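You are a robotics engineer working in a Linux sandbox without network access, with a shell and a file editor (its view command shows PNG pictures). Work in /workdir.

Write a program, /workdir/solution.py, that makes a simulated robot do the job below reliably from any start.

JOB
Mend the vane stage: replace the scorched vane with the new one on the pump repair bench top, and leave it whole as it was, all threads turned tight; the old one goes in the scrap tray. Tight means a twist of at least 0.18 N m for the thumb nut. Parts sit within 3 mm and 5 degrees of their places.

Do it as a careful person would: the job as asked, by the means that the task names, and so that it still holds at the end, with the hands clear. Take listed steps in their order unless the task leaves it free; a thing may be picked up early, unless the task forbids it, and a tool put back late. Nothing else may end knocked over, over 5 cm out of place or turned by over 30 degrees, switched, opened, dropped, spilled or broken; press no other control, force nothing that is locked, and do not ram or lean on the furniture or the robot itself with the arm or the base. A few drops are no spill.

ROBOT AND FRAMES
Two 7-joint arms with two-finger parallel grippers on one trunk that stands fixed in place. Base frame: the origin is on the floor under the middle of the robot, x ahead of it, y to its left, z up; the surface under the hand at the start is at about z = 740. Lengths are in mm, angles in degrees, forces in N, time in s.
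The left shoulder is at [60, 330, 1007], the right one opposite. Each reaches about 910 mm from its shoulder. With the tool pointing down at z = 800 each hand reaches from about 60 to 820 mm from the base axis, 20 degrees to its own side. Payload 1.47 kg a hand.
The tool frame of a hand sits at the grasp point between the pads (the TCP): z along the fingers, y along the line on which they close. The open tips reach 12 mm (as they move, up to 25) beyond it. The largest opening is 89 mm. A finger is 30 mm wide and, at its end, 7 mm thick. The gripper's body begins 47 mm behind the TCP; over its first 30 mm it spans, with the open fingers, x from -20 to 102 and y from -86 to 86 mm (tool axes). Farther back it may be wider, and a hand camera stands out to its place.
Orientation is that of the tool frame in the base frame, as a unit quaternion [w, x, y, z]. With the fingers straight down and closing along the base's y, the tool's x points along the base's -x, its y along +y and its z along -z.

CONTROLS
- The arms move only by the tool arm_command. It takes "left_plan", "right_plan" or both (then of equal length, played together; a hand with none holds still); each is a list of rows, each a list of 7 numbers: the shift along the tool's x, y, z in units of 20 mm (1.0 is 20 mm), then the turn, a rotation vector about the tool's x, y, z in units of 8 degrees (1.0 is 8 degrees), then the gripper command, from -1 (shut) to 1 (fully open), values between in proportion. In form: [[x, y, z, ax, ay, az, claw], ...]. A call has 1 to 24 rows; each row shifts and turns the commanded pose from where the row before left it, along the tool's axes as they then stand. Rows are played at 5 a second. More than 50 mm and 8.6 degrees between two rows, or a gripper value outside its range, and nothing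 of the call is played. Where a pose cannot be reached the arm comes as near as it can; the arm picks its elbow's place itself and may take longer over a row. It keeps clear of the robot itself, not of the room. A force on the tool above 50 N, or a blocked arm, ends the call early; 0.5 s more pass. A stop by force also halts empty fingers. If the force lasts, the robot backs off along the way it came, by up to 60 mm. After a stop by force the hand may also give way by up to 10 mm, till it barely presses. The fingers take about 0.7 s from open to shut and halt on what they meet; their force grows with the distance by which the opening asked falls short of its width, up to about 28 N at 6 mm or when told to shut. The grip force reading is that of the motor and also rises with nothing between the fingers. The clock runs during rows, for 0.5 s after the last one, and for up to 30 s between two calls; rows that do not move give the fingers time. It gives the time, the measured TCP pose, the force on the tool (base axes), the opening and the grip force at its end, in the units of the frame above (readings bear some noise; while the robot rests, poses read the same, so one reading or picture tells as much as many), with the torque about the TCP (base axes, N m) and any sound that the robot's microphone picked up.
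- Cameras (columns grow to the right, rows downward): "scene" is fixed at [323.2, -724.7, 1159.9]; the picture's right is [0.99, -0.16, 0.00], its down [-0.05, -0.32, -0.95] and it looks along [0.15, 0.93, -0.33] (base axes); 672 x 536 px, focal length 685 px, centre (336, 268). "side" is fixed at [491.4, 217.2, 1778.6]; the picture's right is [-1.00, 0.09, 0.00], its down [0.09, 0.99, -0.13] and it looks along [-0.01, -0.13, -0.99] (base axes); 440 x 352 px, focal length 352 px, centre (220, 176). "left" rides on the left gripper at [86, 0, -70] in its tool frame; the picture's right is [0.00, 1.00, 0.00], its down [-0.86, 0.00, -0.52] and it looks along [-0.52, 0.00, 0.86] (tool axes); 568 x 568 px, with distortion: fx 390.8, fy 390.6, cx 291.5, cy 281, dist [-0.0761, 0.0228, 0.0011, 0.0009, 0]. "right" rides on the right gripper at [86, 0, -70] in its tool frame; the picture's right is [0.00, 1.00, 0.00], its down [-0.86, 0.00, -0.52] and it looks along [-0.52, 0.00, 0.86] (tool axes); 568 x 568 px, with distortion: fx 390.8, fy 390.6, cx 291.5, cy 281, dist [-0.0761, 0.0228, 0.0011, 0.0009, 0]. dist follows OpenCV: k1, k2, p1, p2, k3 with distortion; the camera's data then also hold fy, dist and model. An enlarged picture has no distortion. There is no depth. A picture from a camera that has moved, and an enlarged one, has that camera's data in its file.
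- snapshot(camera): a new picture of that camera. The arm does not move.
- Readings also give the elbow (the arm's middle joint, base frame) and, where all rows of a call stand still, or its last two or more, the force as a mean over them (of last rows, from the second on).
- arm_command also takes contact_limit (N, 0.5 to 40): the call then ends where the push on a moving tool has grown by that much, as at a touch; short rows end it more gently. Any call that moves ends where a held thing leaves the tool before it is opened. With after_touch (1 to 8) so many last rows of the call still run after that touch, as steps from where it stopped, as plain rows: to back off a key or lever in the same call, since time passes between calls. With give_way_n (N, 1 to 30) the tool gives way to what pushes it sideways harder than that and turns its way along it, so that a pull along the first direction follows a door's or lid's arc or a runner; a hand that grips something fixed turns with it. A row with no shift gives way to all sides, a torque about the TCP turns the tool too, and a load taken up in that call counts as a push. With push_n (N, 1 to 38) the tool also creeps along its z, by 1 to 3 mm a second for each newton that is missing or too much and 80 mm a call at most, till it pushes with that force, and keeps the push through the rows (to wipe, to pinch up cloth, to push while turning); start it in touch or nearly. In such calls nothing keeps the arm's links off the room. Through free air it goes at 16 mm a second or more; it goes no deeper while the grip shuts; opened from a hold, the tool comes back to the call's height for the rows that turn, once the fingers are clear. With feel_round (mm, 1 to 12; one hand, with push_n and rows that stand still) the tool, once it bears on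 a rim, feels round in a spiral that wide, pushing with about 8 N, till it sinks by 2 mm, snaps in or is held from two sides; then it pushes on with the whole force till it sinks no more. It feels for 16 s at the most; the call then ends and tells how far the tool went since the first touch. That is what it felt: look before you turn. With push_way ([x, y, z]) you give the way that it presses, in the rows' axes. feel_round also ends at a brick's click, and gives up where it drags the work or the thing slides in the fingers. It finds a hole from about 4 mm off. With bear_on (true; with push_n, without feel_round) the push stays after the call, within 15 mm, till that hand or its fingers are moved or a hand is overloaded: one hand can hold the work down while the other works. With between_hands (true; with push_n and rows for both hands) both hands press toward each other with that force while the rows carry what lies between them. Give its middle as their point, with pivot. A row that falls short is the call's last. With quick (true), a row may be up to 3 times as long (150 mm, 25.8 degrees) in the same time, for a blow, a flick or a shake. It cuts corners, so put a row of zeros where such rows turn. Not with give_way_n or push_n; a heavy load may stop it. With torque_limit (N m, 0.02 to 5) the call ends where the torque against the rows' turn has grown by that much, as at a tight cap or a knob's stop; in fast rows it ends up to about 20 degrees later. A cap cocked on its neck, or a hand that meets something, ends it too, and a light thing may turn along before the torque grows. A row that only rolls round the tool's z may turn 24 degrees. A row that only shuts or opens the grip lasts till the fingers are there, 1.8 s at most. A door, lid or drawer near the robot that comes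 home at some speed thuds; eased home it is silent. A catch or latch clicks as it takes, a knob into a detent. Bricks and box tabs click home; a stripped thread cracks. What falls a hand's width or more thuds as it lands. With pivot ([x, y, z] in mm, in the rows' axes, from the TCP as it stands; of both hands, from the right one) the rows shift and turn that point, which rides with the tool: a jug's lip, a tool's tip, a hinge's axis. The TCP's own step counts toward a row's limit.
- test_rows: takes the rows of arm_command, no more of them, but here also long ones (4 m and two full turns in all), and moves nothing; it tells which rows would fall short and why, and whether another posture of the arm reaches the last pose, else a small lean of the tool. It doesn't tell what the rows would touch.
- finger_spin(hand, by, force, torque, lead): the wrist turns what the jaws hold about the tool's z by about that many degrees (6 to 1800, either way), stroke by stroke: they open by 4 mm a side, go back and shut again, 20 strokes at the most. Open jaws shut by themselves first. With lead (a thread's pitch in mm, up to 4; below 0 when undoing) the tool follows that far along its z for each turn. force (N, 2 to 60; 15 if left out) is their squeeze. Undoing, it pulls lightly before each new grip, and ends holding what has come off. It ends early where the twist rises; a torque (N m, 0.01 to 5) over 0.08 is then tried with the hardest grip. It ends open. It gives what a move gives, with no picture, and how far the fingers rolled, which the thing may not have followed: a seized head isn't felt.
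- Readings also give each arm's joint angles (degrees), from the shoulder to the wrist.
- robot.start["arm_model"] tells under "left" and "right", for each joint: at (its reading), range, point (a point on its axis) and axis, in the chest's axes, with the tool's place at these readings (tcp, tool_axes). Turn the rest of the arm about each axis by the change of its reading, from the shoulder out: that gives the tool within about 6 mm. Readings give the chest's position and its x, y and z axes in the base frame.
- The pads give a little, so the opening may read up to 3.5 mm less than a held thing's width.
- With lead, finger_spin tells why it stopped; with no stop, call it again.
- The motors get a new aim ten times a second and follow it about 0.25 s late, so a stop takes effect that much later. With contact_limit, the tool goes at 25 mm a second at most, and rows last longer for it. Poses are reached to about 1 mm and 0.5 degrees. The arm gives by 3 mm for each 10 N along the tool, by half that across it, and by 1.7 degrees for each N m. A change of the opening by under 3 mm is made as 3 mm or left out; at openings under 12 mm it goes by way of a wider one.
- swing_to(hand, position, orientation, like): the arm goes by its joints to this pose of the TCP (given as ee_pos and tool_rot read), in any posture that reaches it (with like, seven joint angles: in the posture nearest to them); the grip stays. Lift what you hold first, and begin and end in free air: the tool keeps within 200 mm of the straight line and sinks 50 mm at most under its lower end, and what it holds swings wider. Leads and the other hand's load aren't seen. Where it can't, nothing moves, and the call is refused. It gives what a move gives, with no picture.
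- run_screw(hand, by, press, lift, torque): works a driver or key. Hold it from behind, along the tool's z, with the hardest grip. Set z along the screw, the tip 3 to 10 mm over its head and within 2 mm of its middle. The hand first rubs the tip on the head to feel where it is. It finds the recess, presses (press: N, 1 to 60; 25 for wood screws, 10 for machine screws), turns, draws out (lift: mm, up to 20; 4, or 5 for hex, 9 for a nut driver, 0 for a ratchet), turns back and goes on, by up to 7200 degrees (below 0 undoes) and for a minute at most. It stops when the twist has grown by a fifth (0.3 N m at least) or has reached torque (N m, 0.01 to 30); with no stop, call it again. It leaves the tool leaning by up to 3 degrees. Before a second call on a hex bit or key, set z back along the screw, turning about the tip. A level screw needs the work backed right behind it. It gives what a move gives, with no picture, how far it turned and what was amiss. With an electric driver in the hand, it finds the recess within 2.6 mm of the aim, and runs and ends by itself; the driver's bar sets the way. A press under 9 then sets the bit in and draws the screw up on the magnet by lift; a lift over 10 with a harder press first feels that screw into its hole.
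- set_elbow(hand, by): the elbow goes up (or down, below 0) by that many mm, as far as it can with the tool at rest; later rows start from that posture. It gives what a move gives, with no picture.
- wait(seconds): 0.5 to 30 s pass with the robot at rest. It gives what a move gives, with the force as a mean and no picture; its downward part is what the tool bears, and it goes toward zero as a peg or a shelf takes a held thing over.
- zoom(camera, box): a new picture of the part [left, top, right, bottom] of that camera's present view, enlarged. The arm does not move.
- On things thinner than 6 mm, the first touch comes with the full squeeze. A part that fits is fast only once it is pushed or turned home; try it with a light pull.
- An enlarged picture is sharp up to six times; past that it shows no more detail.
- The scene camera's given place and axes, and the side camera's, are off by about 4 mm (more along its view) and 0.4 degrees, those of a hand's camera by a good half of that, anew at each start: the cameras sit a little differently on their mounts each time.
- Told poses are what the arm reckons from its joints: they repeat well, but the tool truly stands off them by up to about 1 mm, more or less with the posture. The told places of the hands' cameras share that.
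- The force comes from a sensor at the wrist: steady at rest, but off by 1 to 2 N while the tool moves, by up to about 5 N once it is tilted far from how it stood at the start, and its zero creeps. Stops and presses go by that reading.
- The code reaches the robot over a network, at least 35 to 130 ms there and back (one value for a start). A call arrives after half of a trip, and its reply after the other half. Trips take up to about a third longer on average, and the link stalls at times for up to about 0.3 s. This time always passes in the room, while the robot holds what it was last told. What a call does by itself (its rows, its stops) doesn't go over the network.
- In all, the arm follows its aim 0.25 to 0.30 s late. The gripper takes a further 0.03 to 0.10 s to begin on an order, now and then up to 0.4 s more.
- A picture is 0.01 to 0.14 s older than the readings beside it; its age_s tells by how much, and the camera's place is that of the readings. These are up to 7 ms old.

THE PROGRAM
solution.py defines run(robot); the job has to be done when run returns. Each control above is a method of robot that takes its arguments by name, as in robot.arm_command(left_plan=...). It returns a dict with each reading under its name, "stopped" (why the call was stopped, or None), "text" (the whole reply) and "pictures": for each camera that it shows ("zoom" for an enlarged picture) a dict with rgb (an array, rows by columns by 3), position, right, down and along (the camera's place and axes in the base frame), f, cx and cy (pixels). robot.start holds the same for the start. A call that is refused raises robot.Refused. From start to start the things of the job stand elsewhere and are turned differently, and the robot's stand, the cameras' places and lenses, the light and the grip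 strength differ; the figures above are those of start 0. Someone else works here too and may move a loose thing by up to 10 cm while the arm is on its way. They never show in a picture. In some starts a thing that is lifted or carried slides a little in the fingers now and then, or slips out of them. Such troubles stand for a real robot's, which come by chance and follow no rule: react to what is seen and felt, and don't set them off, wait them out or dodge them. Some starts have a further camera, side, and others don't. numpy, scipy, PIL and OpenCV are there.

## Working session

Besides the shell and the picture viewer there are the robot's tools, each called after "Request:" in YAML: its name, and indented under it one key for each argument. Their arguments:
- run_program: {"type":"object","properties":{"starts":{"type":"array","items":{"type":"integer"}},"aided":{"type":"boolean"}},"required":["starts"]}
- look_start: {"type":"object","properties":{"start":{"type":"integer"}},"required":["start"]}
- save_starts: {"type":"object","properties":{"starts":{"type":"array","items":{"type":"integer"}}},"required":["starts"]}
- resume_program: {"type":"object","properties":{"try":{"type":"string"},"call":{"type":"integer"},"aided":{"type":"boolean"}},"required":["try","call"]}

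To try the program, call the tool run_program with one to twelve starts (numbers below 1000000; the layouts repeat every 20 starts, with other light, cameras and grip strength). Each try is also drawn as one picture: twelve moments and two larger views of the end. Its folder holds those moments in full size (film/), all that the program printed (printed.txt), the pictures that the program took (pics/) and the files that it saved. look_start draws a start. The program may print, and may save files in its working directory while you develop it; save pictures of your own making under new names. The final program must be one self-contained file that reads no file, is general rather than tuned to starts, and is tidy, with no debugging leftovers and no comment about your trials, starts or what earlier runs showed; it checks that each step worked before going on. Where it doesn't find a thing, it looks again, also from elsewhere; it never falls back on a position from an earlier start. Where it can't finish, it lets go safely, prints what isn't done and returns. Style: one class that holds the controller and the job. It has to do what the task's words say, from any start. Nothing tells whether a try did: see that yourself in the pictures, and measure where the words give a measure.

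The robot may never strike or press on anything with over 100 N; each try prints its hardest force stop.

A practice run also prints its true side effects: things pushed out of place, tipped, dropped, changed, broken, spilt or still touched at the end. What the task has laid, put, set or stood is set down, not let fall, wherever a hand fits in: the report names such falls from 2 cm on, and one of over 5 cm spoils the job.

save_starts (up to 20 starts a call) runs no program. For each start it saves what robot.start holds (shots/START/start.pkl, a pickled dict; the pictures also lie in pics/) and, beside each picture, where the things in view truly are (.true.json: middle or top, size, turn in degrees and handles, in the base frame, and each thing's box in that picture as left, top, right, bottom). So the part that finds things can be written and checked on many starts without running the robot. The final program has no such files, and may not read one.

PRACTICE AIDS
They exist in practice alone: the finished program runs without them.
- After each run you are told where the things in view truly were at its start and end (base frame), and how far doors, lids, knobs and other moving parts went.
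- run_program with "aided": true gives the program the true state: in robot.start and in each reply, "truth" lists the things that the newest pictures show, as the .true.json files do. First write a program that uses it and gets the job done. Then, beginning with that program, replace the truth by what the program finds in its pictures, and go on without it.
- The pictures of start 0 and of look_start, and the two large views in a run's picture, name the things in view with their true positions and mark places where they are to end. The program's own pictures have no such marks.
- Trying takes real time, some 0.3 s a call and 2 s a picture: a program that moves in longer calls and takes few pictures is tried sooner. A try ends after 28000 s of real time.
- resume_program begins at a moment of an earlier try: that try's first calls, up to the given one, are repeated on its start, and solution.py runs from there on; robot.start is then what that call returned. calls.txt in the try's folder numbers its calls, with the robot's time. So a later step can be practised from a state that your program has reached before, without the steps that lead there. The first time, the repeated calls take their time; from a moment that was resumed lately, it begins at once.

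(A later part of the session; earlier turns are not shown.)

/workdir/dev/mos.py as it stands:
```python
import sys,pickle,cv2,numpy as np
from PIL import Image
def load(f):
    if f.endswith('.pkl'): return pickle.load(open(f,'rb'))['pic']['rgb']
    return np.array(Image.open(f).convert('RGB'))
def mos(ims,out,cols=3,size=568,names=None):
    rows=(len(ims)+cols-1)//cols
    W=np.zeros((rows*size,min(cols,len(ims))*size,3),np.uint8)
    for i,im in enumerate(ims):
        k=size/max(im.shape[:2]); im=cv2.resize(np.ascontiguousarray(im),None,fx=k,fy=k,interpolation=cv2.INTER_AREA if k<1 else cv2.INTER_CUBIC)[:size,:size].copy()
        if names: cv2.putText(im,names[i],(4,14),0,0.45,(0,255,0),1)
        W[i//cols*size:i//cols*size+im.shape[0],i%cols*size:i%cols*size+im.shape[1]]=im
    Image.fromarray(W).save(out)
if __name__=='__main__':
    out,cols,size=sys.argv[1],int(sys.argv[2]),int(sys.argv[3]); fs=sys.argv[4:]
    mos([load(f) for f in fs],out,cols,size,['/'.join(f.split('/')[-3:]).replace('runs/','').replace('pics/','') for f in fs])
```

```bash
cd /workdir && cat dev/p1_vision.py
```

```text
"""Replace the scorched vane of the vane stage.

Lengths are in mm and angles in degrees. Poses are 4 x 4 matrices in the base frame. A part's own
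frame lies in the middle of its underside, with x along the line of its holes or its long side.
"""
from contextlib import suppress
from dataclasses import dataclass

import cv2
import numpy as np
from scipy.optimize import least_squares
from scipy.spatial.transform import Rotation

DOWN = np.diag([1.0, -1.0, -1.0, 1.0])
GLARE = 245     # the brightness from which a picture's colours are washed out


def frame(x=0.0, y=0.0, z=0.0, yaw=0.0):
    """A level pose."""
    return nudge([x, y, z, 0, 0, yaw])


def nudge(step):
    """The pose for a shift and a rotation vector."""
    pose = np.eye(4)
    pose[:3, :3] = Rotation.from_rotvec(step[3:6], degrees=True).as_matrix()
    pose[:3, 3] = step[:3]
    return pose


def step_of(pose):
    """The shift and the rotation vector of a pose."""
    return np.r_[pose[:3, 3], Rotation.from_matrix(pose[:3, :3]).as_rotvec(degrees=True)]


def between(first, second):
    """The second pose as seen from the first."""
    return np.linalg.inv(first) @ second


def apply(pose, points):
    """Points moved by a pose, or by each of many poses."""
    moved_points = np.asarray(points, float) @ np.swapaxes(pose[..., :3, :3], -1, -2)
    return moved_points + (pose[:3, 3] if pose.ndim == 2 else pose[:, None, :3, 3])


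def yaw_of(pose):
    return float(np.degrees(np.arctan2(pose[1, 0], pose[0, 0])))


def wrap(angle, period=360):
    return (angle + period / 2) % period - period / 2


def at_height(pose, z):
    return frame(z=z - pose[2, 3]) @ pose


def gap(first, second):
    """The distance between two poses as seen from above."""
    return float(np.linalg.norm(first[:2, 3] - second[:2, 3]))


def arc(x, y, z, radius, first=0, last=360):
    """Samples of a level edge that is an arc, as rows of point, tangent and the normals of its two faces."""
    count = max(16, int(np.radians(abs(last - first)) * radius / 2))
    angle = np.radians(first + (last - first) * (np.arange(count) + 0.5) / count)
    cos, sin, zero, way = np.cos(angle), np.sin(angle), np.zeros(count), np.sign(last - first)
    return np.column_stack([x + radius * cos, y + radius * sin, z + zero, -way * sin, way * cos, zero,
                            zero, zero, 1 + zero, way * cos, way * sin, zero])


def line(start, end, face=(0, 0, 1), drawn=False):
    """Samples of a straight edge, in the same form. It runs anticlockwise round its face, or is drawn on it."""
    way = np.subtract(end, start, dtype=float)
    length = np.linalg.norm(way)
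    count = max(5, int(length))
    points = start + np.outer((np.arange(count) + 0.5) / count, way)
    other = face if drawn else np.cross(way / length, face)
    return np.hstack([points, np.tile(np.r_[way / length, face, other], (count, 1))])


def moved(pose, edges):
    return np.hstack([apply(pose, edges[:, :3]), *(edges[:, i:i + 3] @ pose[:3, :3].T for i in (3, 6, 9))])


def both_faces(edges, height):
    """The edges of a top face together with those of the underside."""
    return np.vstack([edges, moved(frame(z=height) @ DOWN, edges)])


def both_ends(*edges):
    """Edges together with their copies half a turn on."""
    edges = np.vstack(edges)
    return np.vstack([edges, moved(frame(yaw=180), edges)])


def box_corners(xs, ys, zs):
    return np.array([(x, y, z) for x in xs for y in ys for z in zs], float)


def finger_length(opening):
    """How far the finger tips reach beyond the TCP."""
    return float(np.interp(opening, [0, 14, 26, 40, 60, 78, 89], [24.4, 25.3, 25, 24.1, 20.9, 16, 12.2]))


def colours(rgb):
    """Masks of the colours that the things of the job have."""
    hue, saturation, value = np.moveaxis(cv2.cvtColor(rgb, cv2.COLOR_RGB2HSV_FULL).astype(float), -1, 0)
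    hue = wrap(hue * 360 / 256)
    vivid = (saturation > np.where(value > 190, 60, 90)) & (value > 25)
    return {"red": vivid & (hue > -25) & (hue < 13),
            "orange": vivid & (value > 45) & (hue >= 13) & (hue < np.where(value >= GLARE, 55, 37)),
            "yellow": vivid & (value > 45) & (hue >= 33) & (hue < 68),
            "white": (saturation < 70) & (value > 120),
            "dark": (value < 125) & ((saturation < 110) | (value < 40)),
            "drab": (value < 215) & ((saturation < 110) | (value < 40))}


def score_marks(rgb):
    """How strongly each cell of a map shows the thin bright lines that a scorched vane has, from 0 to 1."""
    ground = cv2.morphologyEx(rgb, cv2.MORPH_OPEN, np.ones((3, 3), np.uint8))
    lines = (rgb.astype(np.float32) - ground).min(axis=2) / (ground.max(axis=2) + 25.0)
    dark = cv2.erode(colours(ground)["dark"].astype(np.uint8), np.ones((3, 3), np.uint8))
    return cv2.GaussianBlur(((lines - 0.08) * 16).clip(0, 3) * dark, (0, 0), 2).clip(0, 1)


class View:
    """A picture with its camera's place, and with the pixels that the fingers hide."""

    def __init__(self, picture, mount, tool, opening):
        self.rgb = np.ascontiguousarray(picture["rgb"], np.uint8)
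        self.smooth = cv2.GaussianBlur(self.rgb.astype(np.float32), (0, 0), 0.8)
        self.focal = np.array([picture["f"], picture.get("fy", picture["f"])], float)
        self.centre = np.array([picture["cx"], picture["cy"]], float)
        self.dist = picture.get("dist", (0, 0, 0, 0, 0))
        self.pose = np.eye(4)
        self.pose[:3] = np.column_stack([picture[key] for key in ("right", "down", "along", "position")])
        self.pose = self.pose @ mount
        self.clear = np.zeros(self.rgb.shape[:2], np.uint8)
        self.clear[3:-3, 3:-3] = 255
        half, tip = opening / 2, finger_length(opening)
        for side in (-1, 1):
            for depth, inner, outer, zs in ((16, 0, 11, (tip - 45, tip + 1)), (16, 4, 20, (-47, tip - 32)),
                                            (14, 10, 45, (-55, tip - 52))):
                corners = box_corners((-depth, depth), (side * (half + inner), side * (half + outer)), zs)
                self.hide(apply(tool, corners))

    def hide(self, corners):
        """Take no notice of what lies within these corners, or behind them."""
        if (apply(np.linalg.inv(self.pose), corners)[:, 2] > 1).all():
            cv2.fillConvexPoly(self.clear, cv2.convexHull(self.project(corners).astype(np.int32)), 0)

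    def project(self, points, shift=np.eye(4)):
        """The pixels that show these points, for a camera that is shifted on its mount."""
        local = apply(np.linalg.inv(self.pose @ shift), points)
        x, y = np.moveaxis(np.clip(local[..., :2] / np.maximum(local[..., 2:], 1.0), -4, 4), -1, 0)
        k1, k2, p1, p2, k3 = self.dist
        r2 = np.minimum(x * x + y * y, 1.5)
        scale = 1 + r2 * (k1 + r2 * (k2 + r2 * k3))
        bent = np.stack([x * scale + 2 * p1 * x * y + p2 * (r2 + 2 * x * x),
                         y * scale + 2 * p2 * x * y + p1 * (r2 + 2 * y * y)], -1)
        return self.centre + self.focal * bent

    @staticmethod
    def read(image, pixels):
        pixels = np.asarray(pixels, np.float32)
        return cv2.remap(image, pixels[..., 0], pixels[..., 1], cv2.INTER_LINEAR)

    def plan(self, middle, half, cell):
        """The plane of a pose as a map (rows along its x), and the mask of what is seen of it."""
        ticks = np.arange(-round(half / cell), round(half / cell) + 1) * cell
        x, y = np.meshgrid(ticks, ticks, indexing="ij")
        pixels = self.project(apply(middle, np.stack([x, y, 0 * x], -1)))
        return self.read(self.rgb, pixels), self.read(self.clear, pixels) == 255

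    def share(self, colour, points):
        """The share of the points in view that shows a colour. A glare counts for most of any colour but dark."""
        pixels = self.project(points)[None]
        rgb, seen = self.read(self.rgb, pixels), self.read(self.clear, pixels) == 255
        shown = np.maximum(colours(rgb)[colour], 0.7 * (rgb.max(axis=-1) >= GLARE) * (colour != "dark"))
        return float((shown * seen).sum() / max(seen.sum(), 1))

    def faces(self, edges):
        """Which edge samples have one of their two faces turned to the camera."""
        normals = np.stack([edges[:, 6:9], edges[:, 9:]])
        return ((self.pose[:3, 3] - edges[:, :3]) * normals).sum(axis=2).max(axis=0) > 0

    def snap(self, edges, reach, shift):
        """For each edge sample in view: its point, the picture's edge near it, and the normal per mm."""
        points = edges[:, :3]
        pixels = self.project(points, shift)
        along = self.project(points + edges[:, 3:6], shift) - pixels
        along /= np.linalg.norm(along, axis=1, keepdims=True) + 1e-9
        normal = along[:, ::-1] * (1, -1)
        scale = self.focal[0] / np.linalg.norm(points - self.pose[:3, 3], axis=1)
        count = int(np.ceil(2 * reach * scale.max())) + 3
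        ticks = np.arange(-count, count + 1) / 2
        strip = pixels[:, None] + ticks[:, None] * normal[:, None]
        profile = sum(self.read(self.smooth, strip + side * along[:, None]) for side in (-1.5, 0, 1.5)) / 3
        slope = np.linalg.norm(np.gradient(profile, axis=1), axis=2) * 2
        slope[self.read(self.clear, strip) < 255] = 0
        peak = (slope[:, 1:-1] >= slope[:, :-2]) & (slope[:, 1:-1] > slope[:, 2:]) & (slope[:, :-2] * slope[:, 2:] > 0)
        worth = np.sqrt(slope[:, 1:-1]) * peak * np.exp(-(ticks[1:-1] / (reach * scale[:, None] + 1)) ** 2)
        best, rows = worth.argmax(axis=1) + 1, np.arange(len(points))
        low, top, high = (slope[rows, best + side] for side in (-1, 0, 1))
        offset = ticks[best] + np.clip((high - low) / (2 * top - low - high + 1e-6), -1, 1) / 4
        seen = (self.read(self.clear, pixels[None])[0] == 255) & self.faces(edges)
        found = seen & (worth.max(axis=1) > 0) & (top > 4)
        return seen, found, (pixels + offset[:, None] * normal)[found], (normal / scale[:, None])[found]


def fit(views, edges, pose, spread, mount_spread=(0,) * 6, reaches=(3, 2, 1.2, 0.7)):
    """Fit a model's edges to pictures.

    The spreads tell how far the pose and the camera's mount may be off in each of their six ways.
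    Gives the pose, the mount's correction, and the share of the edges in view that were met.
    """
    sigma = np.r_[spread, mount_spread].astype(float)
    free = sigma > 0

    def unpack(values):
        step = np.zeros(12)
        step[free] = values * sigma[free]
        return pose @ nudge(step[:6]), nudge(step[6:])

    def misses(values):
        placed, shift = unpack(values)
        return np.concatenate([((view.project(apply(placed, edges[found, :3]), shift) - pixels) * normal).sum(axis=1)
                               for view, (_, found, pixels, normal) in zip(views, matches)])

    def residuals(values):
        miss = misses(values) * 4 / reach
        return np.r_[np.sign(miss) * np.sqrt(np.log1p(miss ** 2)), values]

    values = np.zeros(free.sum())
    for reach in reaches:
        placed, shift = unpack(values)
        matches = [view.snap(moved(placed, edges), reach, shift) for view in views]
        values = least_squares(residuals, values, max_nfev=12).x
    in_view = max(sum(match[0].sum() for match in matches), 0.4 * len(edges) * len(views))
    return (*unpack(values), float((abs(misses(values)) < 0.4).sum() / in_view))


def edge_field(image, faint):
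    """The direction of the edge at each pixel, as the cosine and sine of twice its normal's angle from a column.

    An edge with a faint slope counts half.
    """
    gx, gy = np.gradient(cv2.GaussianBlur(image.astype(np.float32), (0, 0), 0.7), axis=(0, 1))
    field = np.dstack([(gx * gx - gy * gy).sum(-1), 2 * (gx * gy).sum(-1)])
    return field / ((gx * gx + gy * gy).sum(-1, keepdims=True) + faint ** 2)


def search(view, edges, middle, half, yaws, cell=1.0, count=6):
    """The likeliest level poses of a model around a pose, by the directions of the picture's edges."""
    height = np.median(edges[:, 2])
    edges = edges[abs(edges[:, 2] - height) < 2]
    size = int(np.hypot(edges[:, 0], edges[:, 1]).max() / cell) + 2
    image, seen = view.plan(middle @ frame(z=height), half + size * cell, cell)
    field = edge_field(image, 12)
    field[cv2.erode(seen.astype(np.uint8), np.ones((5, 5), np.uint8)) == 0] = 0
    scores = []
    for yaw in yaws:
        turned = moved(frame(yaw=yaw), edges)
        cells = np.round(turned[:, :2] / cell).astype(int) + size
        tx, ty = turned[:, 3], turned[:, 4]
        kernel = np.zeros((2 * size + 1, 2 * size + 1, 2), np.float32)
        np.add.at(kernel, (cells[:, 0], cells[:, 1]), np.column_stack([ty * ty - tx * tx, -2 * tx * ty]))
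        scores.append(cv2.matchTemplate(field, cv2.GaussianBlur(kernel, (0, 0), 0.6), cv2.TM_CCORR))
    best, turn = np.max(scores, axis=0), np.argmax(scores, axis=0)
    poses = []
    for _ in range(count):
        i, j = np.unravel_index(best.argmax(), best.shape)
        x, y = (np.array([i, j]) - (len(best) - 1) / 2) * cell
        poses.append(middle @ frame(x, y, 0, yaws[turn[i, j]]))
        cv2.circle(best, (int(j), int(i)), int(8 / cell), -1e6, -1)
    return poses


class Outline:
    """Rates many poses of a model at once, by the edges and the colour in an enlarged picture."""

    def __init__(self, view, colour, point, cell):
        self.view = view
        self.scale = np.linalg.norm(point - view.pose[:3, 3]) / view.focal[0] / cell
        image = cv2.resize(view.rgb, None, fx=self.scale, fy=self.scale, interpolation=cv2.INTER_AREA)
        clear = cv2.resize(view.clear, image.shape[1::-1], interpolation=cv2.INTER_AREA) == 255
        off_colour = cv2.distanceTransform((clear & ~colours(image)[colour]).astype(np.uint8), cv2.DIST_L2, 3)
        field = edge_field(image, 6) * (clear * (3 - off_colour).clip(0.2, 1))[..., None]
        self.layers = np.dstack([field, (off_colour - 1).clip(0, 10) / 10 + 0.3 * ~clear]).astype(np.float32)

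    def rate(self, edges, poses, blur):
        """The higher, the better the model in each of the poses meets the picture's edges and stays in its colour."""
        local = (np.linalg.inv(self.view.pose) @ poses).astype(np.float32)
        edges = edges.astype(np.float32)
        turn = np.swapaxes(local[:, :3, :3], 1, 2)
        points, tangents = apply(local, edges[:, :3]), edges[:, 3:6] @ turn
        flat = points[..., :2] / points[..., 2:]
        x, y = np.moveaxis(tangents[..., :2] - flat * tangents[..., 2:], -1, 0)
        eye = -(local[:, None, :3, 3] @ local[:, :3, :3])[:, 0]
        shown = np.max([eye @ normal.T - (edges[:, :3] * normal).sum(axis=1)
                        for normal in (edges[:, 6:9], edges[:, 9:])], axis=0) > 0
        pixels = ((self.view.centre + 0.5 + self.view.focal * flat) * self.scale - 0.5).astype(np.float32)
        layers = cv2.remap(cv2.GaussianBlur(self.layers, (0, 0), blur), pixels, None, cv2.INTER_LINEAR,
                           borderValue=(0, 0, 0.4))
        along = (layers[..., 0] * (x * x - y * y) - layers[..., 1] * 2 * x * y) / (x * x + y * y + 1e-6)
        return (along * shown).sum(axis=1) / shown.sum(axis=1) * np.hypot(1, blur / 1.5) - layers[..., 2].mean(axis=1)


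def search_anyhow(views, edges, colour, point, floors, rng, count=6):
    """The likeliest poses of a model that lies anyhow near a point: random ones that are bettered step by step.

    The floors are the heights on which it is likely to rest, and it lies no lower than the lowest of them.
    """
    middle = (edges[:, :3].max(axis=0) + edges[:, :3].min(axis=0)) / 2
    edges = moved(frame(*-middle), edges[::len(edges) // 80 + 1])
    size = np.linalg.norm(edges[:, :3], axis=1).max()
    cell = 0.3 + size / 70
    outlines = [Outline(view, colour, point, cell) for view in views]

    def shaken(poses, shift, turn):
        poses = poses.copy()
        poses[:, :3, :3] = Rotation.from_rotvec(rng.normal(0, turn, (len(poses), 3))).as_matrix() @ poses[:, :3, :3]
        poses[:, :3, 3] += rng.normal(0, shift, (len(poses), 3))
        return poses

    def lowest(poses):
        return poses[:, 2, 3] + (poses[:, 2, :3] @ edges[:, :3].T).min(axis=1)

    def resting(poses, floor):
        poses[:, 2, 3] += floor - lowest(poses)
        return poses

    def rate(poses, blur):
        sunk = (min(floors) - 2 - lowest(poses)).clip(0)
        return sum(outline.rate(edges, poses, blur) for outline in outlines) - 0.3 * sunk

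    level = [frame(*point, yaw) @ nudge(np.r_[0, 0, 0, tip]) for yaw in range(0, 360, 6)
             for tip in ((0, 0, 0), (180, 0, 0), (90, 0, 0), (0, 90, 0))]
    poses, spread = np.tile(level, (32, 1, 1)), size / 5 + 3
    poses = np.vstack([shaken(poses, spread, 0), shaken(poses, spread, 0.5),
                       *(resting(shaken(poses, spread, 0), floor) for floor in floors)])
    for keep, blur in ((400, 4), (200, 3), (100, 2), (40, 1.2), (20, 0.7)):
        merits = rate(poses, blur)
        order = np.argsort(-merits)[:keep]
        poses, merits = poses[order], merits[order]
        for _ in range(5):
            step = blur * cell * rng.uniform(0.3, 1)
            options = shaken(np.repeat(poses, 4, axis=0), step, 1.5 * step / size).reshape(-1, 4, 4, 4)
            rated = rate(options.reshape(-1, 4, 4), blur).reshape(-1, 4)
            better = rated.max(axis=1) > merits
            poses[better] = options[better, rated.argmax(axis=1)[better]]
            merits = np.maximum(merits, rated.max(axis=1))
    return [pose @ frame(*-middle) for pose in poses[np.argsort(-merits)[:count]]]


STUD = 50.0
OUTLINE = both_ends(arc(0, 0, 0, 38.85, 16, 164), arc(STUD, 0, 0, 11, -115, 115))
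HOLES = both_ends(arc(STUD, 0, 0, 4.6))
NUT_EDGES = np.vstack([arc(0, 0, 14, 13), arc(0, 0, 14, 4.1)])
COVER_EDGES = np.vstack([moved(frame(z=6.9), np.vstack([OUTLINE, HOLES])), arc(0, 0, 24, 11.5)])
RING_EDGES = np.vstack([moved(frame(z=30), np.vstack([OUTLINE, HOLES])), arc(0, 0, 30, 32)])
VANE_EDGES = both_ends(line((8, 3, 28.8), (-8, 3, 28.8)), line((9, -2.4, 28.8), (9, 2.4, 28.8)))
NUT_RIMS = both_faces(arc(0, 0, 14, 13), 14)
COVER_RIMS = np.vstack([both_faces(moved(frame(z=6.9), OUTLINE), 7), arc(0, 0, 24, 11.5)])
RING_RIMS = both_faces(np.vstack([moved(frame(z=30), OUTLINE), arc(0, 0, 30, 32, 360, 0)]), 30)
VANE_RIMS = both_faces(np.vstack([VANE_EDGES, both_ends(line((8.9, 2.9, 1), (8.9, 2.9, 28), (1, 0, 0)))]), 29)
SCORE_LINES = both_ends(*(line((x, y, z), (9, 3, z), face, drawn=True) for z in (3.6, 7.6, 14.6, 17.6, 23.6)
                          for x, y, face in ((-9, 3, (0, 1, 0)), (9, -3, (1, 0, 0)))))
CLOSED_EDGES = np.vstack([both_ends(arc(0, 0, 83, 38.4, 28, 152), moved(frame(STUD, 0, 83), NUT_EDGES)),
                          arc(0, 0, 100, 11.5)])
OPEN_EDGES = np.vstack([arc(6.3, 0, 75, 23.5, 12, 168), arc(6.3, 0, 75, 23.5, 192, 348),
                        line((-15, 3.7, 75), (28, 3.7, 75)), line((-15, -3.7, 75), (28, -3.7, 75)),
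                        both_ends(arc(STUD, 0, 95, 2))])
```

```bash
cd /workdir && cat dev/p3_log.py dev/e8.py dev/mk.sh dev/sm.sh dev/ed.py dev/lv.py; ls runs | tail -15
```

```text
# ---- development logging (not part of the final program)
import functools, pickle, traceback, time as _time
np.set_printoptions(precision=2, suppress=True, linewidth=200)
_Q = [0, 0, 0]; _J = [None]; _D = [0]; _N = [0]; _T = [None]; _C = [0]
def _s(v):
    if callable(v): return ''
    if isinstance(v, Part): return v.name
    if isinstance(v, Grip): return 'grip%d' % v.width
    if isinstance(v, View): return 'v%d' % getattr(v, 'n', -1)
    if isinstance(v, np.ndarray) and v.shape == (4, 4):
        t = np.degrees(v[:2, 2])
        return '<%.1f %.1f %.1f y%.1f%s>' % (*v[:3, 3], yaw_of(v), ' t%.1f,%.1f' % tuple(t) if abs(t).max() > .25 else '')
    if isinstance(v, np.ndarray): return str(v) if v.size < 13 else '[%d]' % len(v)
    if isinstance(v, (list, tuple)): return '(' + ','.join(_s(x) for x in v) + ')' if len(v) < 7 else '[%d]' % len(v)
    if isinstance(v, (float, np.floating)): return '%.2f' % v
    return str(v)
def _p(*a): print('%6.1f' % _J[0].state['time_s'], ' ' * _D[0] + ' '.join(str(x) for x in a))
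def _wrap(name, enter):
    f = getattr(VaneJob, name)
    @functools.wraps(f)
    def g(self, *a, **k):
        _J[0] = self
        if enter and _D[0] == 0 and name in 'undo screw_on take_off put_on take_out_vane put_in_vane'.split():
            _dump(self, name)
        if enter: _p('>', name, self.hand, *map(_s, a))
        _D[0] += 1
        q = name in ('vane_at', 'nut_rise', 'seen_at', 'part_in', 'pose_in', 'slot_in')
        if q: _Q[:] = 0, -1, 0
        try: r = f(self, *a, **k)
        except BaseException as e:
            _D[0] -= 1; _p('!', name, type(e).__name__, e); raise
        _D[0] -= 1
        if not enter or r is not None: _p(name, *(map(_s, a) if not enter else ()), '=', _s(r), 'q%.2f s%.2f' % tuple(_Q[:2]) if q else '', *(['at', _s(self.tool()), 'F', self.reading('ft_force'), 'w', self.reading('grip_width')] if name in ('feel_to', 'close_on') else ()))
        return r
    setattr(VaneJob, name, g)
for _n in 'undo screw_on tighten take_off put_on take_out_vane put_in_vane scrap park onto_studs into_slot release recover seek pick_up turn_over draw_out flip take_back'.split():
    if hasattr(VaneJob, _n): _wrap(_n, True)
for _n in 'slot_in measure tray_in part_in pose_in likely_points close_on lift feel_to scrapped seen_at vane_at nut_rise find_slot best_hold run_down'.split():
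    if hasattr(VaneJob, _n): _wrap(_n, False)
_travel = VaneJob.travel
def _travel2(self, t):
    r = _travel(self, t)
    if not r: _p('TRAVEL SHORT', _s(t), 'at', _s(self.tool()), 'J', self.reading('joint angles'))
    return r
VaneJob.travel = _travel2
_uw = VaneJob.unwind
def _uw2(self, *a):
    j = self.reading('joint angles'); r = _uw(self, *a)
    if r: _p('UNWIND', j, '->', self.reading('joint angles'), _s(self.tool()))
    return r
VaneJob.unwind = _uw2
_cg = VaneJob.check_grasp
def _cg2(self):
    global VERB
    VERB = 1; _cg(self); VERB = 0
VaneJob.check_grasp = _cg2
_look = VaneJob.look
def _look2(self, *a, **k):
    v = _look(self, *a, **k); _N[0] += 1; v.n = _N[0]
    d = dict(v.__dict__); d.pop('smooth'); d['rgb'] = cv2.imencode('.png', v.rgb)[1]; d['clear'] = cv2.imencode('.png', v.clear)[1]
    d.update(tool=self.tool(), truth=_T[0], t=self.state['time_s'], hand=self.hand, stage=self.stage, tray=self.tray, holder=self.holder, poses=[p.pose for p in (*self.nuts,self.cover,self.ring,self.old,self.new)], held=self.held and self.held.name, grasp=self.grasp)
    pickle.dump(d, open('v%03d.pkl' % v.n, 'wb'))
    if _T[0] and self.held:
        for t in _T[0]:
            if 'centre' in t and np.linalg.norm(np.array(t['centre']) - self.tool()[:3, 3]) < 45: _p('TRUE', t['name'], np.array(t['centre']) - self.tool()[:3, 3], t['yaw'], t['tilt'], t['foot_top_z'])
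    return v
VaneJob.look = _look2
_fit = fit; VERB = 0
def fit(views, edges, pose, spread, *a, **k):
    r = _fit(views, edges, pose, spread, *a, **k)
    if r[2] > _Q[0]: _Q[0] = r[2]; _Q[2] = 1
    if _J[0] and ((a and r[2] > 0.4) or VERB): _p('fit', _s(views), _s(r[0]), 'd', step_of(between(pose, r[0])), 'q%.2f' % r[2], *(['mount', step_of(r[1])] if a else ()))
    return r
_share = View.share
def _share2(self, colour, points):
    r = _share(self, colour, points)
    if _Q[2]: _Q[1] = r; _Q[2] = 0
    return r
View.share = _share2
class _Robot:
    def __init__(s, r): s._r = r; s.start = r.start; s.Refused = r.Refused
    def __getattr__(s, n):
        f = getattr(s._r, n)
        def g(**k):
            r = f(**k); _C[0] += 1
            if n in ('snapshot', 'zoom'): _T[0] = r.get('truth')
            elif _J[0]:
                h = _J[0].hand
                ex = [l for l in r['text'].split('\n') if l.strip() and not l.startswith(('left', 'right', 'chest', 'time', 'stop'))]
                F = np.linalg.norm(r[h + '_ft_force'])
                if (r['stopped'] and 'contact_limit' not in k) or ex or F > 9 or 'left the tool' in (r['stopped'] or ''): _p('#', (r['stopped'] or '')[:50], ex or '', 'F', r[h + '_ft_force'], 'w', r[h + '_grip_width'], r[h + '_ee_pos'], 'J', r[h + '_joint angles'])
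            return r
        return g
_tw = VaneJob.twist
def _tw2(self):
    v = _tw(self); print('%.2f' % v, end=' '); return v
VaneJob.twist = _tw2
_run = run
def run(robot):
    import builtins, sys
    log = open('log.txt', 'w'); out = sys.stdout; sys.stdout = log; t0 = _time.time()
    try: _run(_Robot(robot))
    except Exception: traceback.print_exc(file=log)
    finally: sys.stdout = out; log.close()
    L = open('log.txt').read().split('\n')
    print('\n'.join(l[:100] for l in L if (' ! ' in l and ' Lost' not in l) or 'Error' in l)[-500:]); print('end t', _J[0] and _J[0].state['time_s'], 'real %.0f' % (_time.time() - t0), 'short', sum('TRAVEL SHORT' in l for l in L), 'unwind', sum('UNWIND' in l for l in L), 'lost', sum(' Lost' in l for l in L), 'seek', sum('> seek' in l for l in L))
def _parts(j): return (*j.nuts, j.cover, j.ring, j.old, j.new)
def _dump(j, name):
    d = {k: v for k, v in j.__dict__.items() if k in 'aim claw mount pad_offset stages hand tray holder first_tools'.split()}
    d['_views'] = {h: v.__dict__ for h, v in j.first_views.items()}; d['_poses'] = [p.pose for p in _parts(j)]
    pickle.dump(d, open('s%04d_%s.pkl' % (_C[0], name), 'wb'))
def _resume(robot, path):
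    import glob
    path = glob.glob('/workdir/runs/' + path + '*')[0]; d = pickle.load(open(path, 'rb'))
    start = robot.start; robot.start = dict(start, pictures={h: dict(rgb=v['rgb'], f=1, cx=0, cy=0, right=(1,0,0), down=(0,1,0), along=(0,0,1), position=(0,0,0)) for h, v in d['_views'].items()})
    job = VaneJob(robot); _J[0] = job; _C[0] = int(path.split('/')[-1][1:5])
    for h, v in d.pop('_views').items(): job.first_views[h].__dict__.update(v)
    for p, q in zip(_parts(job), d.pop('_poses')): p.pose = q
    job.__dict__.update(d)
    return job

import random
_RATE = {'thumb nut': 0.15, 'end cover': 0.35, 'stator ring': 0.45, 'scorched vane': 0.45, 'new vane': 0.45}
_go = VaneJob.go_over; _R = [None]; _LEFT = [3]
def _go2(job, target):
    if _R[0] is None: _R[0] = random.Random(int(sum(job.robot.start['right_ee_pos']) * 10) + _SEED)
    rng = _R[0]; start = job.aim[job.hand]; far = np.linalg.norm(target[:3, 3] - start[:3, 3])
    if not (job.held and far > 60 and _LEFT[0] and rng.random() < _RATE[job.held.name]): return _go(job, target)
    _LEFT[0] -= 1
    d = rng.uniform(10, min(far, 200)) if rng.random() < 0.6 else rng.uniform(0.75, 1) * min(far, 260); play = job.play; part = job.held
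    def cut(rows, **k):
        if not rows: return True
        p = start.copy(); n = len(rows) - 1
        for i, r in enumerate(rows):
            p = p @ nudge(np.r_[r[:3] * 20, r[3:6] * 8])
            if np.linalg.norm(p[:3, 3] - start[:3, 3]) > d: n = max(i - 1, 0); break
        rows = [r.copy() for r in rows[:n + 2]]
        for r in rows[n:]: r[6] = min(2 * (job.width + 14) / 89 - 1, 1)
        job.held = None; job.claw[job.hand] = rows[-1][6]
        play(rows); job.aim[job.hand] = job.tool()
        part.pose, part.lost = job.tool() @ job.grasp, True
        _p('! DROPPED', part.name, 'd%.0f' % d, 'at rel', part.pose[:3, 3] - job.stage[:3, 3])
        raise Lost
    job.play = cut
    try: return _go(job, target)
    finally: del job.play
VaneJob.go_over = _go2
cd /workdir; cat dev/p1_vision.py dev/p2_job.py > dev/final.py
if [ "$1" = final ]; then cp dev/final.py solution.py; else cat dev/final.py dev/p3_log.py $2 > solution.py; fi
python3 -m py_compile solution.py && echo ok
# summary of logs: sh dev/sm.sh RUNGLOB [width]
for f in /workdir/runs/$1/log.txt; do echo "== $f"; grep -E "DROPPED|! .* Lost|pose_in|> (recover|draw_out|turn_over|flip|take_back)|pick_up =|turn_over =|best_hold|part_in.*None|SHORT|Stopped|mended|Error|measure = False" $f | cut -c1-${2:-150}; done
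class Ed:
    def __init__(s,p='/workdir/dev/p2_job.py'): s.p=p; s.s=open(p).read()
    def rep(s,a,b,n=1):
        assert s.s.count(a)==n,(a,s.s.count(a)); s.s=s.s.replace(a,b)
    def span(s,a,b,new):
        i=s.s.index(a); j=s.s.index(b,i); s.s=s.s[:i]+new+s.s[j:]
    def save(s): open(s.p,'w').write(s.s)
import sys,pickle,glob; sys.path.insert(0,'/workdir/dev')
from final import *
from mos import mos
from tv import over
np.set_printoptions(precision=2,suppress=True,linewidth=170)
def V(run,n):
    d=pickle.load(open((glob.glob(f'/workdir/runs/{run}') or glob.glob(f'/workdir/runs/{run}*'))[0]+'/v%03d.pkl'%n,'rb')); v=View.__new__(View); v.__dict__.update(d)
    v.rgb=cv2.imdecode(d['rgb'],-1); v.clear=cv2.imdecode(d['clear'],-1); v.smooth=cv2.GaussianBlur(v.rgb.astype(np.float32),(0,0),0.8); return v
if __name__=='__main__':
    run=sys.argv[1]; ns=[int(a) for a in sys.argv[2:]]
    mos([V(run,n).rgb for n in ns],'/workdir/v.png',min(4,len(ns)),470,['%s v%d'%(run,n) for n in ns])
040_start38
042_start54
043_start36
043_start40
043_start42
043_start46
043_start48
043_start50
043_start52
043_start53
043_start57
043_start58
043_start59
044_start36
045_start36
```

```bash
cd /workdir && grep -n -E "^ *[0-9.]+ +(#|> |best_hold|pose_in|! )" runs/043_start58/log.txt | cut -c1-220 | sed -n 1,140p
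```

```text
12:  66.9 > undo right thumb nut
18: 147.2  > park right
20: 154.8   > release right <432.0 -200.5 740.4 y119.3>
22: 159.6 > undo right thumb nut
28: 237.2  > park right
29: 240.6   ! DROPPED thumb nut d35 at rel [-35.2   84.03 102.4 ]
30: 240.6  ! park Lost 
36: 262.4   > release right <446.5 -0.2 829.2 y159.4>
43: 284.5  > park right
45: 292.5   > release right <355.9 84.2 740.4 y159.1>
47: 297.3 > take_off right end cover
55: 311.9  > park right
56: 316.8   ! DROPPED end cover d193 at rel [-104.82 -165.76   37.86]
57: 316.8  ! park Lost 
58: 316.8  > recover right end cover
59: 316.8   > seek right end cover
61: 352.6    pose_in (v27,v28,v29,v30) end cover [ 368.98 -177.06  746.4 ] = <372.8 -170.0 744.3 y-87.1 t-5.5,-3.9> q0.85 s-1.00
62: 352.6   > pick_up right end cover
63: 352.6    best_hold end cover = (grip25,<362.4 -176.9 780.2 y32.8>) 
70: 376.2   > park right right
72: 383.4    > release right <341.4 -200.3 740.4 y-86.8>
74: 389.8 > take_off right stator ring
82: 404.4  > park right
84: 412.7   > release right <312.0 -35.6 740.4 y89.9>
86: 416.6 > take_out_vane right
95: 446.9  > scrap left
98: 454.2   > release left <471.7 166.8 743.8 y89.6 t0.3,-0.1>
102: 467.8 > put_in_vane left
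112: 500.5  > into_slot right <446.8 -72.3 786.4 y90.1>
113: 503.1   ! DROPPED new vane d232 at rel [  7.6  -49.84 101.82]
114: 503.1  ! into_slot Lost 
116: 506.5  > recover right new vane
117: 506.5   > seek right new vane
119: 543.7    pose_in (v50,v51,v52,v53) new vane [ 460.4  -148.14  754.4 ] = <462.1 -161.2 748.4 y88.4 t0.3,53.8> q0.97 s-1.00
120: 543.7   > pick_up right new vane
121: 543.7    best_hold new vane = (grip6,<462.1 -134.3 783.7 y-90.9 t-0.0,-40.5>) 
126: 575.4  > recover right new vane
127: 575.4   > seek right new vane
130: 615.6    pose_in (v59,v60,v61,v62) new vane [ 462.13 -152.22  746.4 ] = <461.9 -161.1 748.4 y89.3 t0.3,53.7> q0.98 s-1.00
131: 615.6   > pick_up right new vane
132: 615.6    best_hold new vane = (grip6,<462.0 -134.2 783.7 y-90.5 t-0.2,-40.5>) 
137: 647.0  > recover right new vane
138: 647.0   > seek right new vane
140: 683.9    pose_in (v68,v69,v70,v71) new vane [ 461.94 -152.06  746.4 ] = <461.9 -161.0 748.1 y88.5 t0.4,53.7> q0.89 s-1.00
141: 683.9   > pick_up right new vane
142: 683.9    > draw_out right new vane
147: 705.9  > recover right new vane
148: 705.9   > seek right new vane
150: 742.7    pose_in (v77,v78,v79,v80) new vane [ 461.92 -152.01  746.4 ] = <462.0 -161.0 748.4 y88.7 t0.3,53.7> q0.96 s-1.00
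151: 742.7   > pick_up right new vane
152: 742.7    best_hold new vane = (grip6,<462.0 -134.2 783.7 y-90.8 t-0.1,-40.5>) 
157: 774.4  > recover right new vane
158: 774.4   > seek right new vane
160: 811.6    pose_in (v86,v87,v88,v89) new vane [ 461.99 -152.03  746.4 ] = <461.8 -161.1 748.6 y89.5 t0.2,53.7> q0.96 s-1.00
161: 811.6   > pick_up right new vane
162: 811.6    best_hold new vane = (grip6,<461.9 -134.2 783.9 y-90.3 t-0.1,-40.5>) 
167: 844.0  > recover right new vane
168: 844.0   > seek right new vane
170: 880.7    pose_in (v95,v96,v97,v98) new vane [ 461.84 -152.1   746.4 ] = <462.0 -161.2 748.2 y87.6 t0.3,53.7> q0.89 s-1.00
171: 880.7   > pick_up right new vane
172: 880.7    > draw_out right new vane
177: 902.7  > recover right new vane
178: 902.7   > seek right new vane
180: 939.8    pose_in (v104,v105,v106,v107) new vane [ 462.04 -152.17  746.4 ] = <462.0 -161.0 748.5 y89.3 t0.3,53.7> q0.97 s-1.00
181: 939.8   > pick_up right new vane
182: 939.8    best_hold new vane = (grip6,<462.1 -134.1 783.8 y-90.5 t-0.1,-40.5>) 
187: 970.9  > recover right new vane
188: 970.9   > seek right new vane
190:1007.7    pose_in (v113,v114,v115,v116) new vane [ 462.04 -151.99  746.4 ] = <462.1 -161.2 748.4 y88.9 t0.4,53.8> q0.97 s-1.00
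191:1007.7   > pick_up right new vane
192:1007.7    best_hold new vane = (grip6,<462.1 -134.3 783.7 y-90.7 t-0.2,-40.5>) 
197:1039.9  > recover right new vane
198:1039.9   > seek right new vane
200:1076.5    pose_in (v122,v123,v124,v125) new vane [ 462.06 -152.18  746.4 ] = <462.0 -161.0 748.3 y88.7 t0.4,53.7> q0.97 s-1.00
201:1076.5   > pick_up right new vane
202:1076.5    > draw_out right new vane
207:1098.8  > recover right new vane
208:1098.8   > seek right new vane
210:1135.1    pose_in (v131,v132,v133,v134) new vane [ 461.96 -151.97  746.4 ] = <461.8 -161.1 748.3 y89.2 t0.2,53.7> q0.97 s-1.00
211:1135.1   > pick_up right new vane
212:1135.1    best_hold new vane = (grip6,<461.9 -134.2 783.6 y-90.5 t-0.1,-40.5>) 
217:1167.2  > recover right new vane
218:1167.2   > seek right new vane
220:1203.8    pose_in (v140,v141,v142,v143) new vane [ 461.84 -152.06  746.4 ] = <461.9 -160.9 748.2 y89.2 t0.3,53.6> q0.96 s-1.00
221:1203.8   > pick_up right new vane
222:1203.8    best_hold new vane = (grip6,<462.0 -134.1 783.6 y-90.6 t-0.2,-40.5>) 
225:1218.5 ! put_in_vane Unfinished the new vane is not in its slot
```

```bash
cd /workdir && sed -n 119,146p runs/043_start58/log.txt | cut -c1-230; cat runs/043_start58/printed.txt | head; grep -n -i -E "force|stop" runs/043_start58/calls.txt | head -20; ls runs/043_start58 | head -30; python3 dev/lv.py 043_start58 50 51 52 53
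```

```text
 543.7    pose_in (v50,v51,v52,v53) new vane [ 460.4  -148.14  754.4 ] = <462.1 -161.2 748.4 y88.4 t0.3,53.8> q0.97 s-1.00
 543.7   > pick_up right new vane
 543.7    best_hold new vane = (grip6,<462.1 -134.3 783.7 y-90.9 t-0.0,-40.5>) 
 561.5    UNWIND [-83.5, -53.4, 112.3, 100.2, 9.8, 80.7, 115.7] -> [79.8, 25.7, -43.3, 88.1, -18.3, 99.9, 126.9] <461.8 -103.0 1020.2 y-90.8 t0.1,-40.3>
 566.6    feel_to <462.1 -102.5 815.5 y-90.9 t-0.0,-40.5> = 31.98  at <463.8 -102.3 847.5 y-90.9 t0.1,-40.4> F [0.8, 0.1, 1.3] w 15.5
 566.6   pick_up = False 
 575.4  vane_at new vane <446.8 -72.3 786.4 y90.1> = None q0.26 s-1.00
 575.4  > recover right new vane
 575.4   > seek right new vane
 583.1    UNWIND [120.2, -58.9, -68.8, 121.9, -53.0, 89.7, -85.2] -> [26.0, -9.4, -0.5, 126.4, -0.3, 63.3, -127.4] <438.1 -150.2 970.5 y153.1 t-0.3,-0.3>
 596.7    likely_points (v55,v56,v57,v58) new vane [ 462.13 -161.22  748.43] = ([ 462.13 -152.22  746.4 ],[ 471.13 -122.22  810.4 ],[ 699.13 -101.22  762.4 ]) 
 615.6    pose_in (v59,v60,v61,v62) new vane [ 462.13 -152.22  746.4 ] = <461.9 -161.1 748.4 y89.3 t0.3,53.7> q0.98 s-1.00
 615.6   > pick_up right new vane
 615.6    best_hold new vane = (grip6,<462.0 -134.2 783.7 y-90.5 t-0.2,-40.5>) 
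 630.9    feel_to <462.2 -102.4 815.5 y-90.5 t-0.2,-40.5> = 32.22  at <464.0 -102.4 847.7 y-90.6 t0.2,-40.3> F [1.0, 0.0, 1.3] w 15.8
 630.9   pick_up = False 
 643.3   UNWIND [-5.2, 24.7, 21.7, 107.6, -147.4, -45.8, 81.8] -> [43.0, -13.5, -20.8, 128.4, 31.1, 55.4, -83.4] <445.7 -79.9 1021.0 y89.4 t-0.1,30.7>
 647.0  vane_at new vane <446.8 -72.3 786.4 y90.1> = None q0.33 s-1.00
 647.0  > recover right new vane
 647.0   > seek right new vane
 664.9    likely_points (v64,v65,v66,v67) new vane [ 461.94 -161.06  748.39] = ([ 461.94 -152.06  746.4 ],[ 470.94 -122.06  810.4 ],[ 698.94 -101.06  762.4 ]) 
 683.9    pose_in (v68,v69,v70,v71) new vane [ 461.94 -152.06  746.4 ] = <461.9 -161.0 748.1 y88.5 t0.4,53.7> q0.89 s-1.00
 683.9   > pick_up right new vane
 683.9    > draw_out right new vane
 698.3     feel_to <469.4 -144.7 780.1 y20.0 t4.7,1.7> = 19.92  at <470.9 -144.0 800.0 y20.4 t4.5,2.0> F [-0.9, -1.0, 2.6] w 0.0
 700.5     feel_to <467.7 -145.4 839.9 y20.4 t4.5,2.0> = -0.27  at <467.4 -145.3 840.1 y20.3 t4.6,1.9> F [0.2, 0.0, 0.6] w 0.0
 700.5   pick_up = False 
 705.9  vane_at new vane <446.8 -72.3 786.4 y90.1> = None q0.31 s-1.00
 240.6   ! DROPPED thumb nut d35 at rel [-35.2   84.03 102.4 ]
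 316.8   ! DROPPED end cover d193 at rel [-104.82 -165.76   37.86]
 503.1   ! DROPPED new vane d232 at rel [  7.6  -49.84 101.82]
1218.5 ! put_in_vane Unfinished the new vane is not in its slot
end t 1227.4 real 778 short 0 unwind 9 lost 3 seek 12
calls.txt
film
film.png
log.txt
pics
printed.txt
s0056_undo.pkl
s0096_undo.pkl
s0169_take_off.pkl
s0231_take_off.pkl
s0252_take_out_vane.pkl
s0290_put_in_vane.pkl
solution.py
v001.pkl
v002.pkl
v003.pkl
v004.pkl
v005.pkl
v006.pkl
v007.pkl
v008.pkl
v009.pkl
v010.pkl
v011.pkl
v012.pkl
v013.pkl
v014.pkl
v015.pkl
v016.pkl
v017.pkl
```

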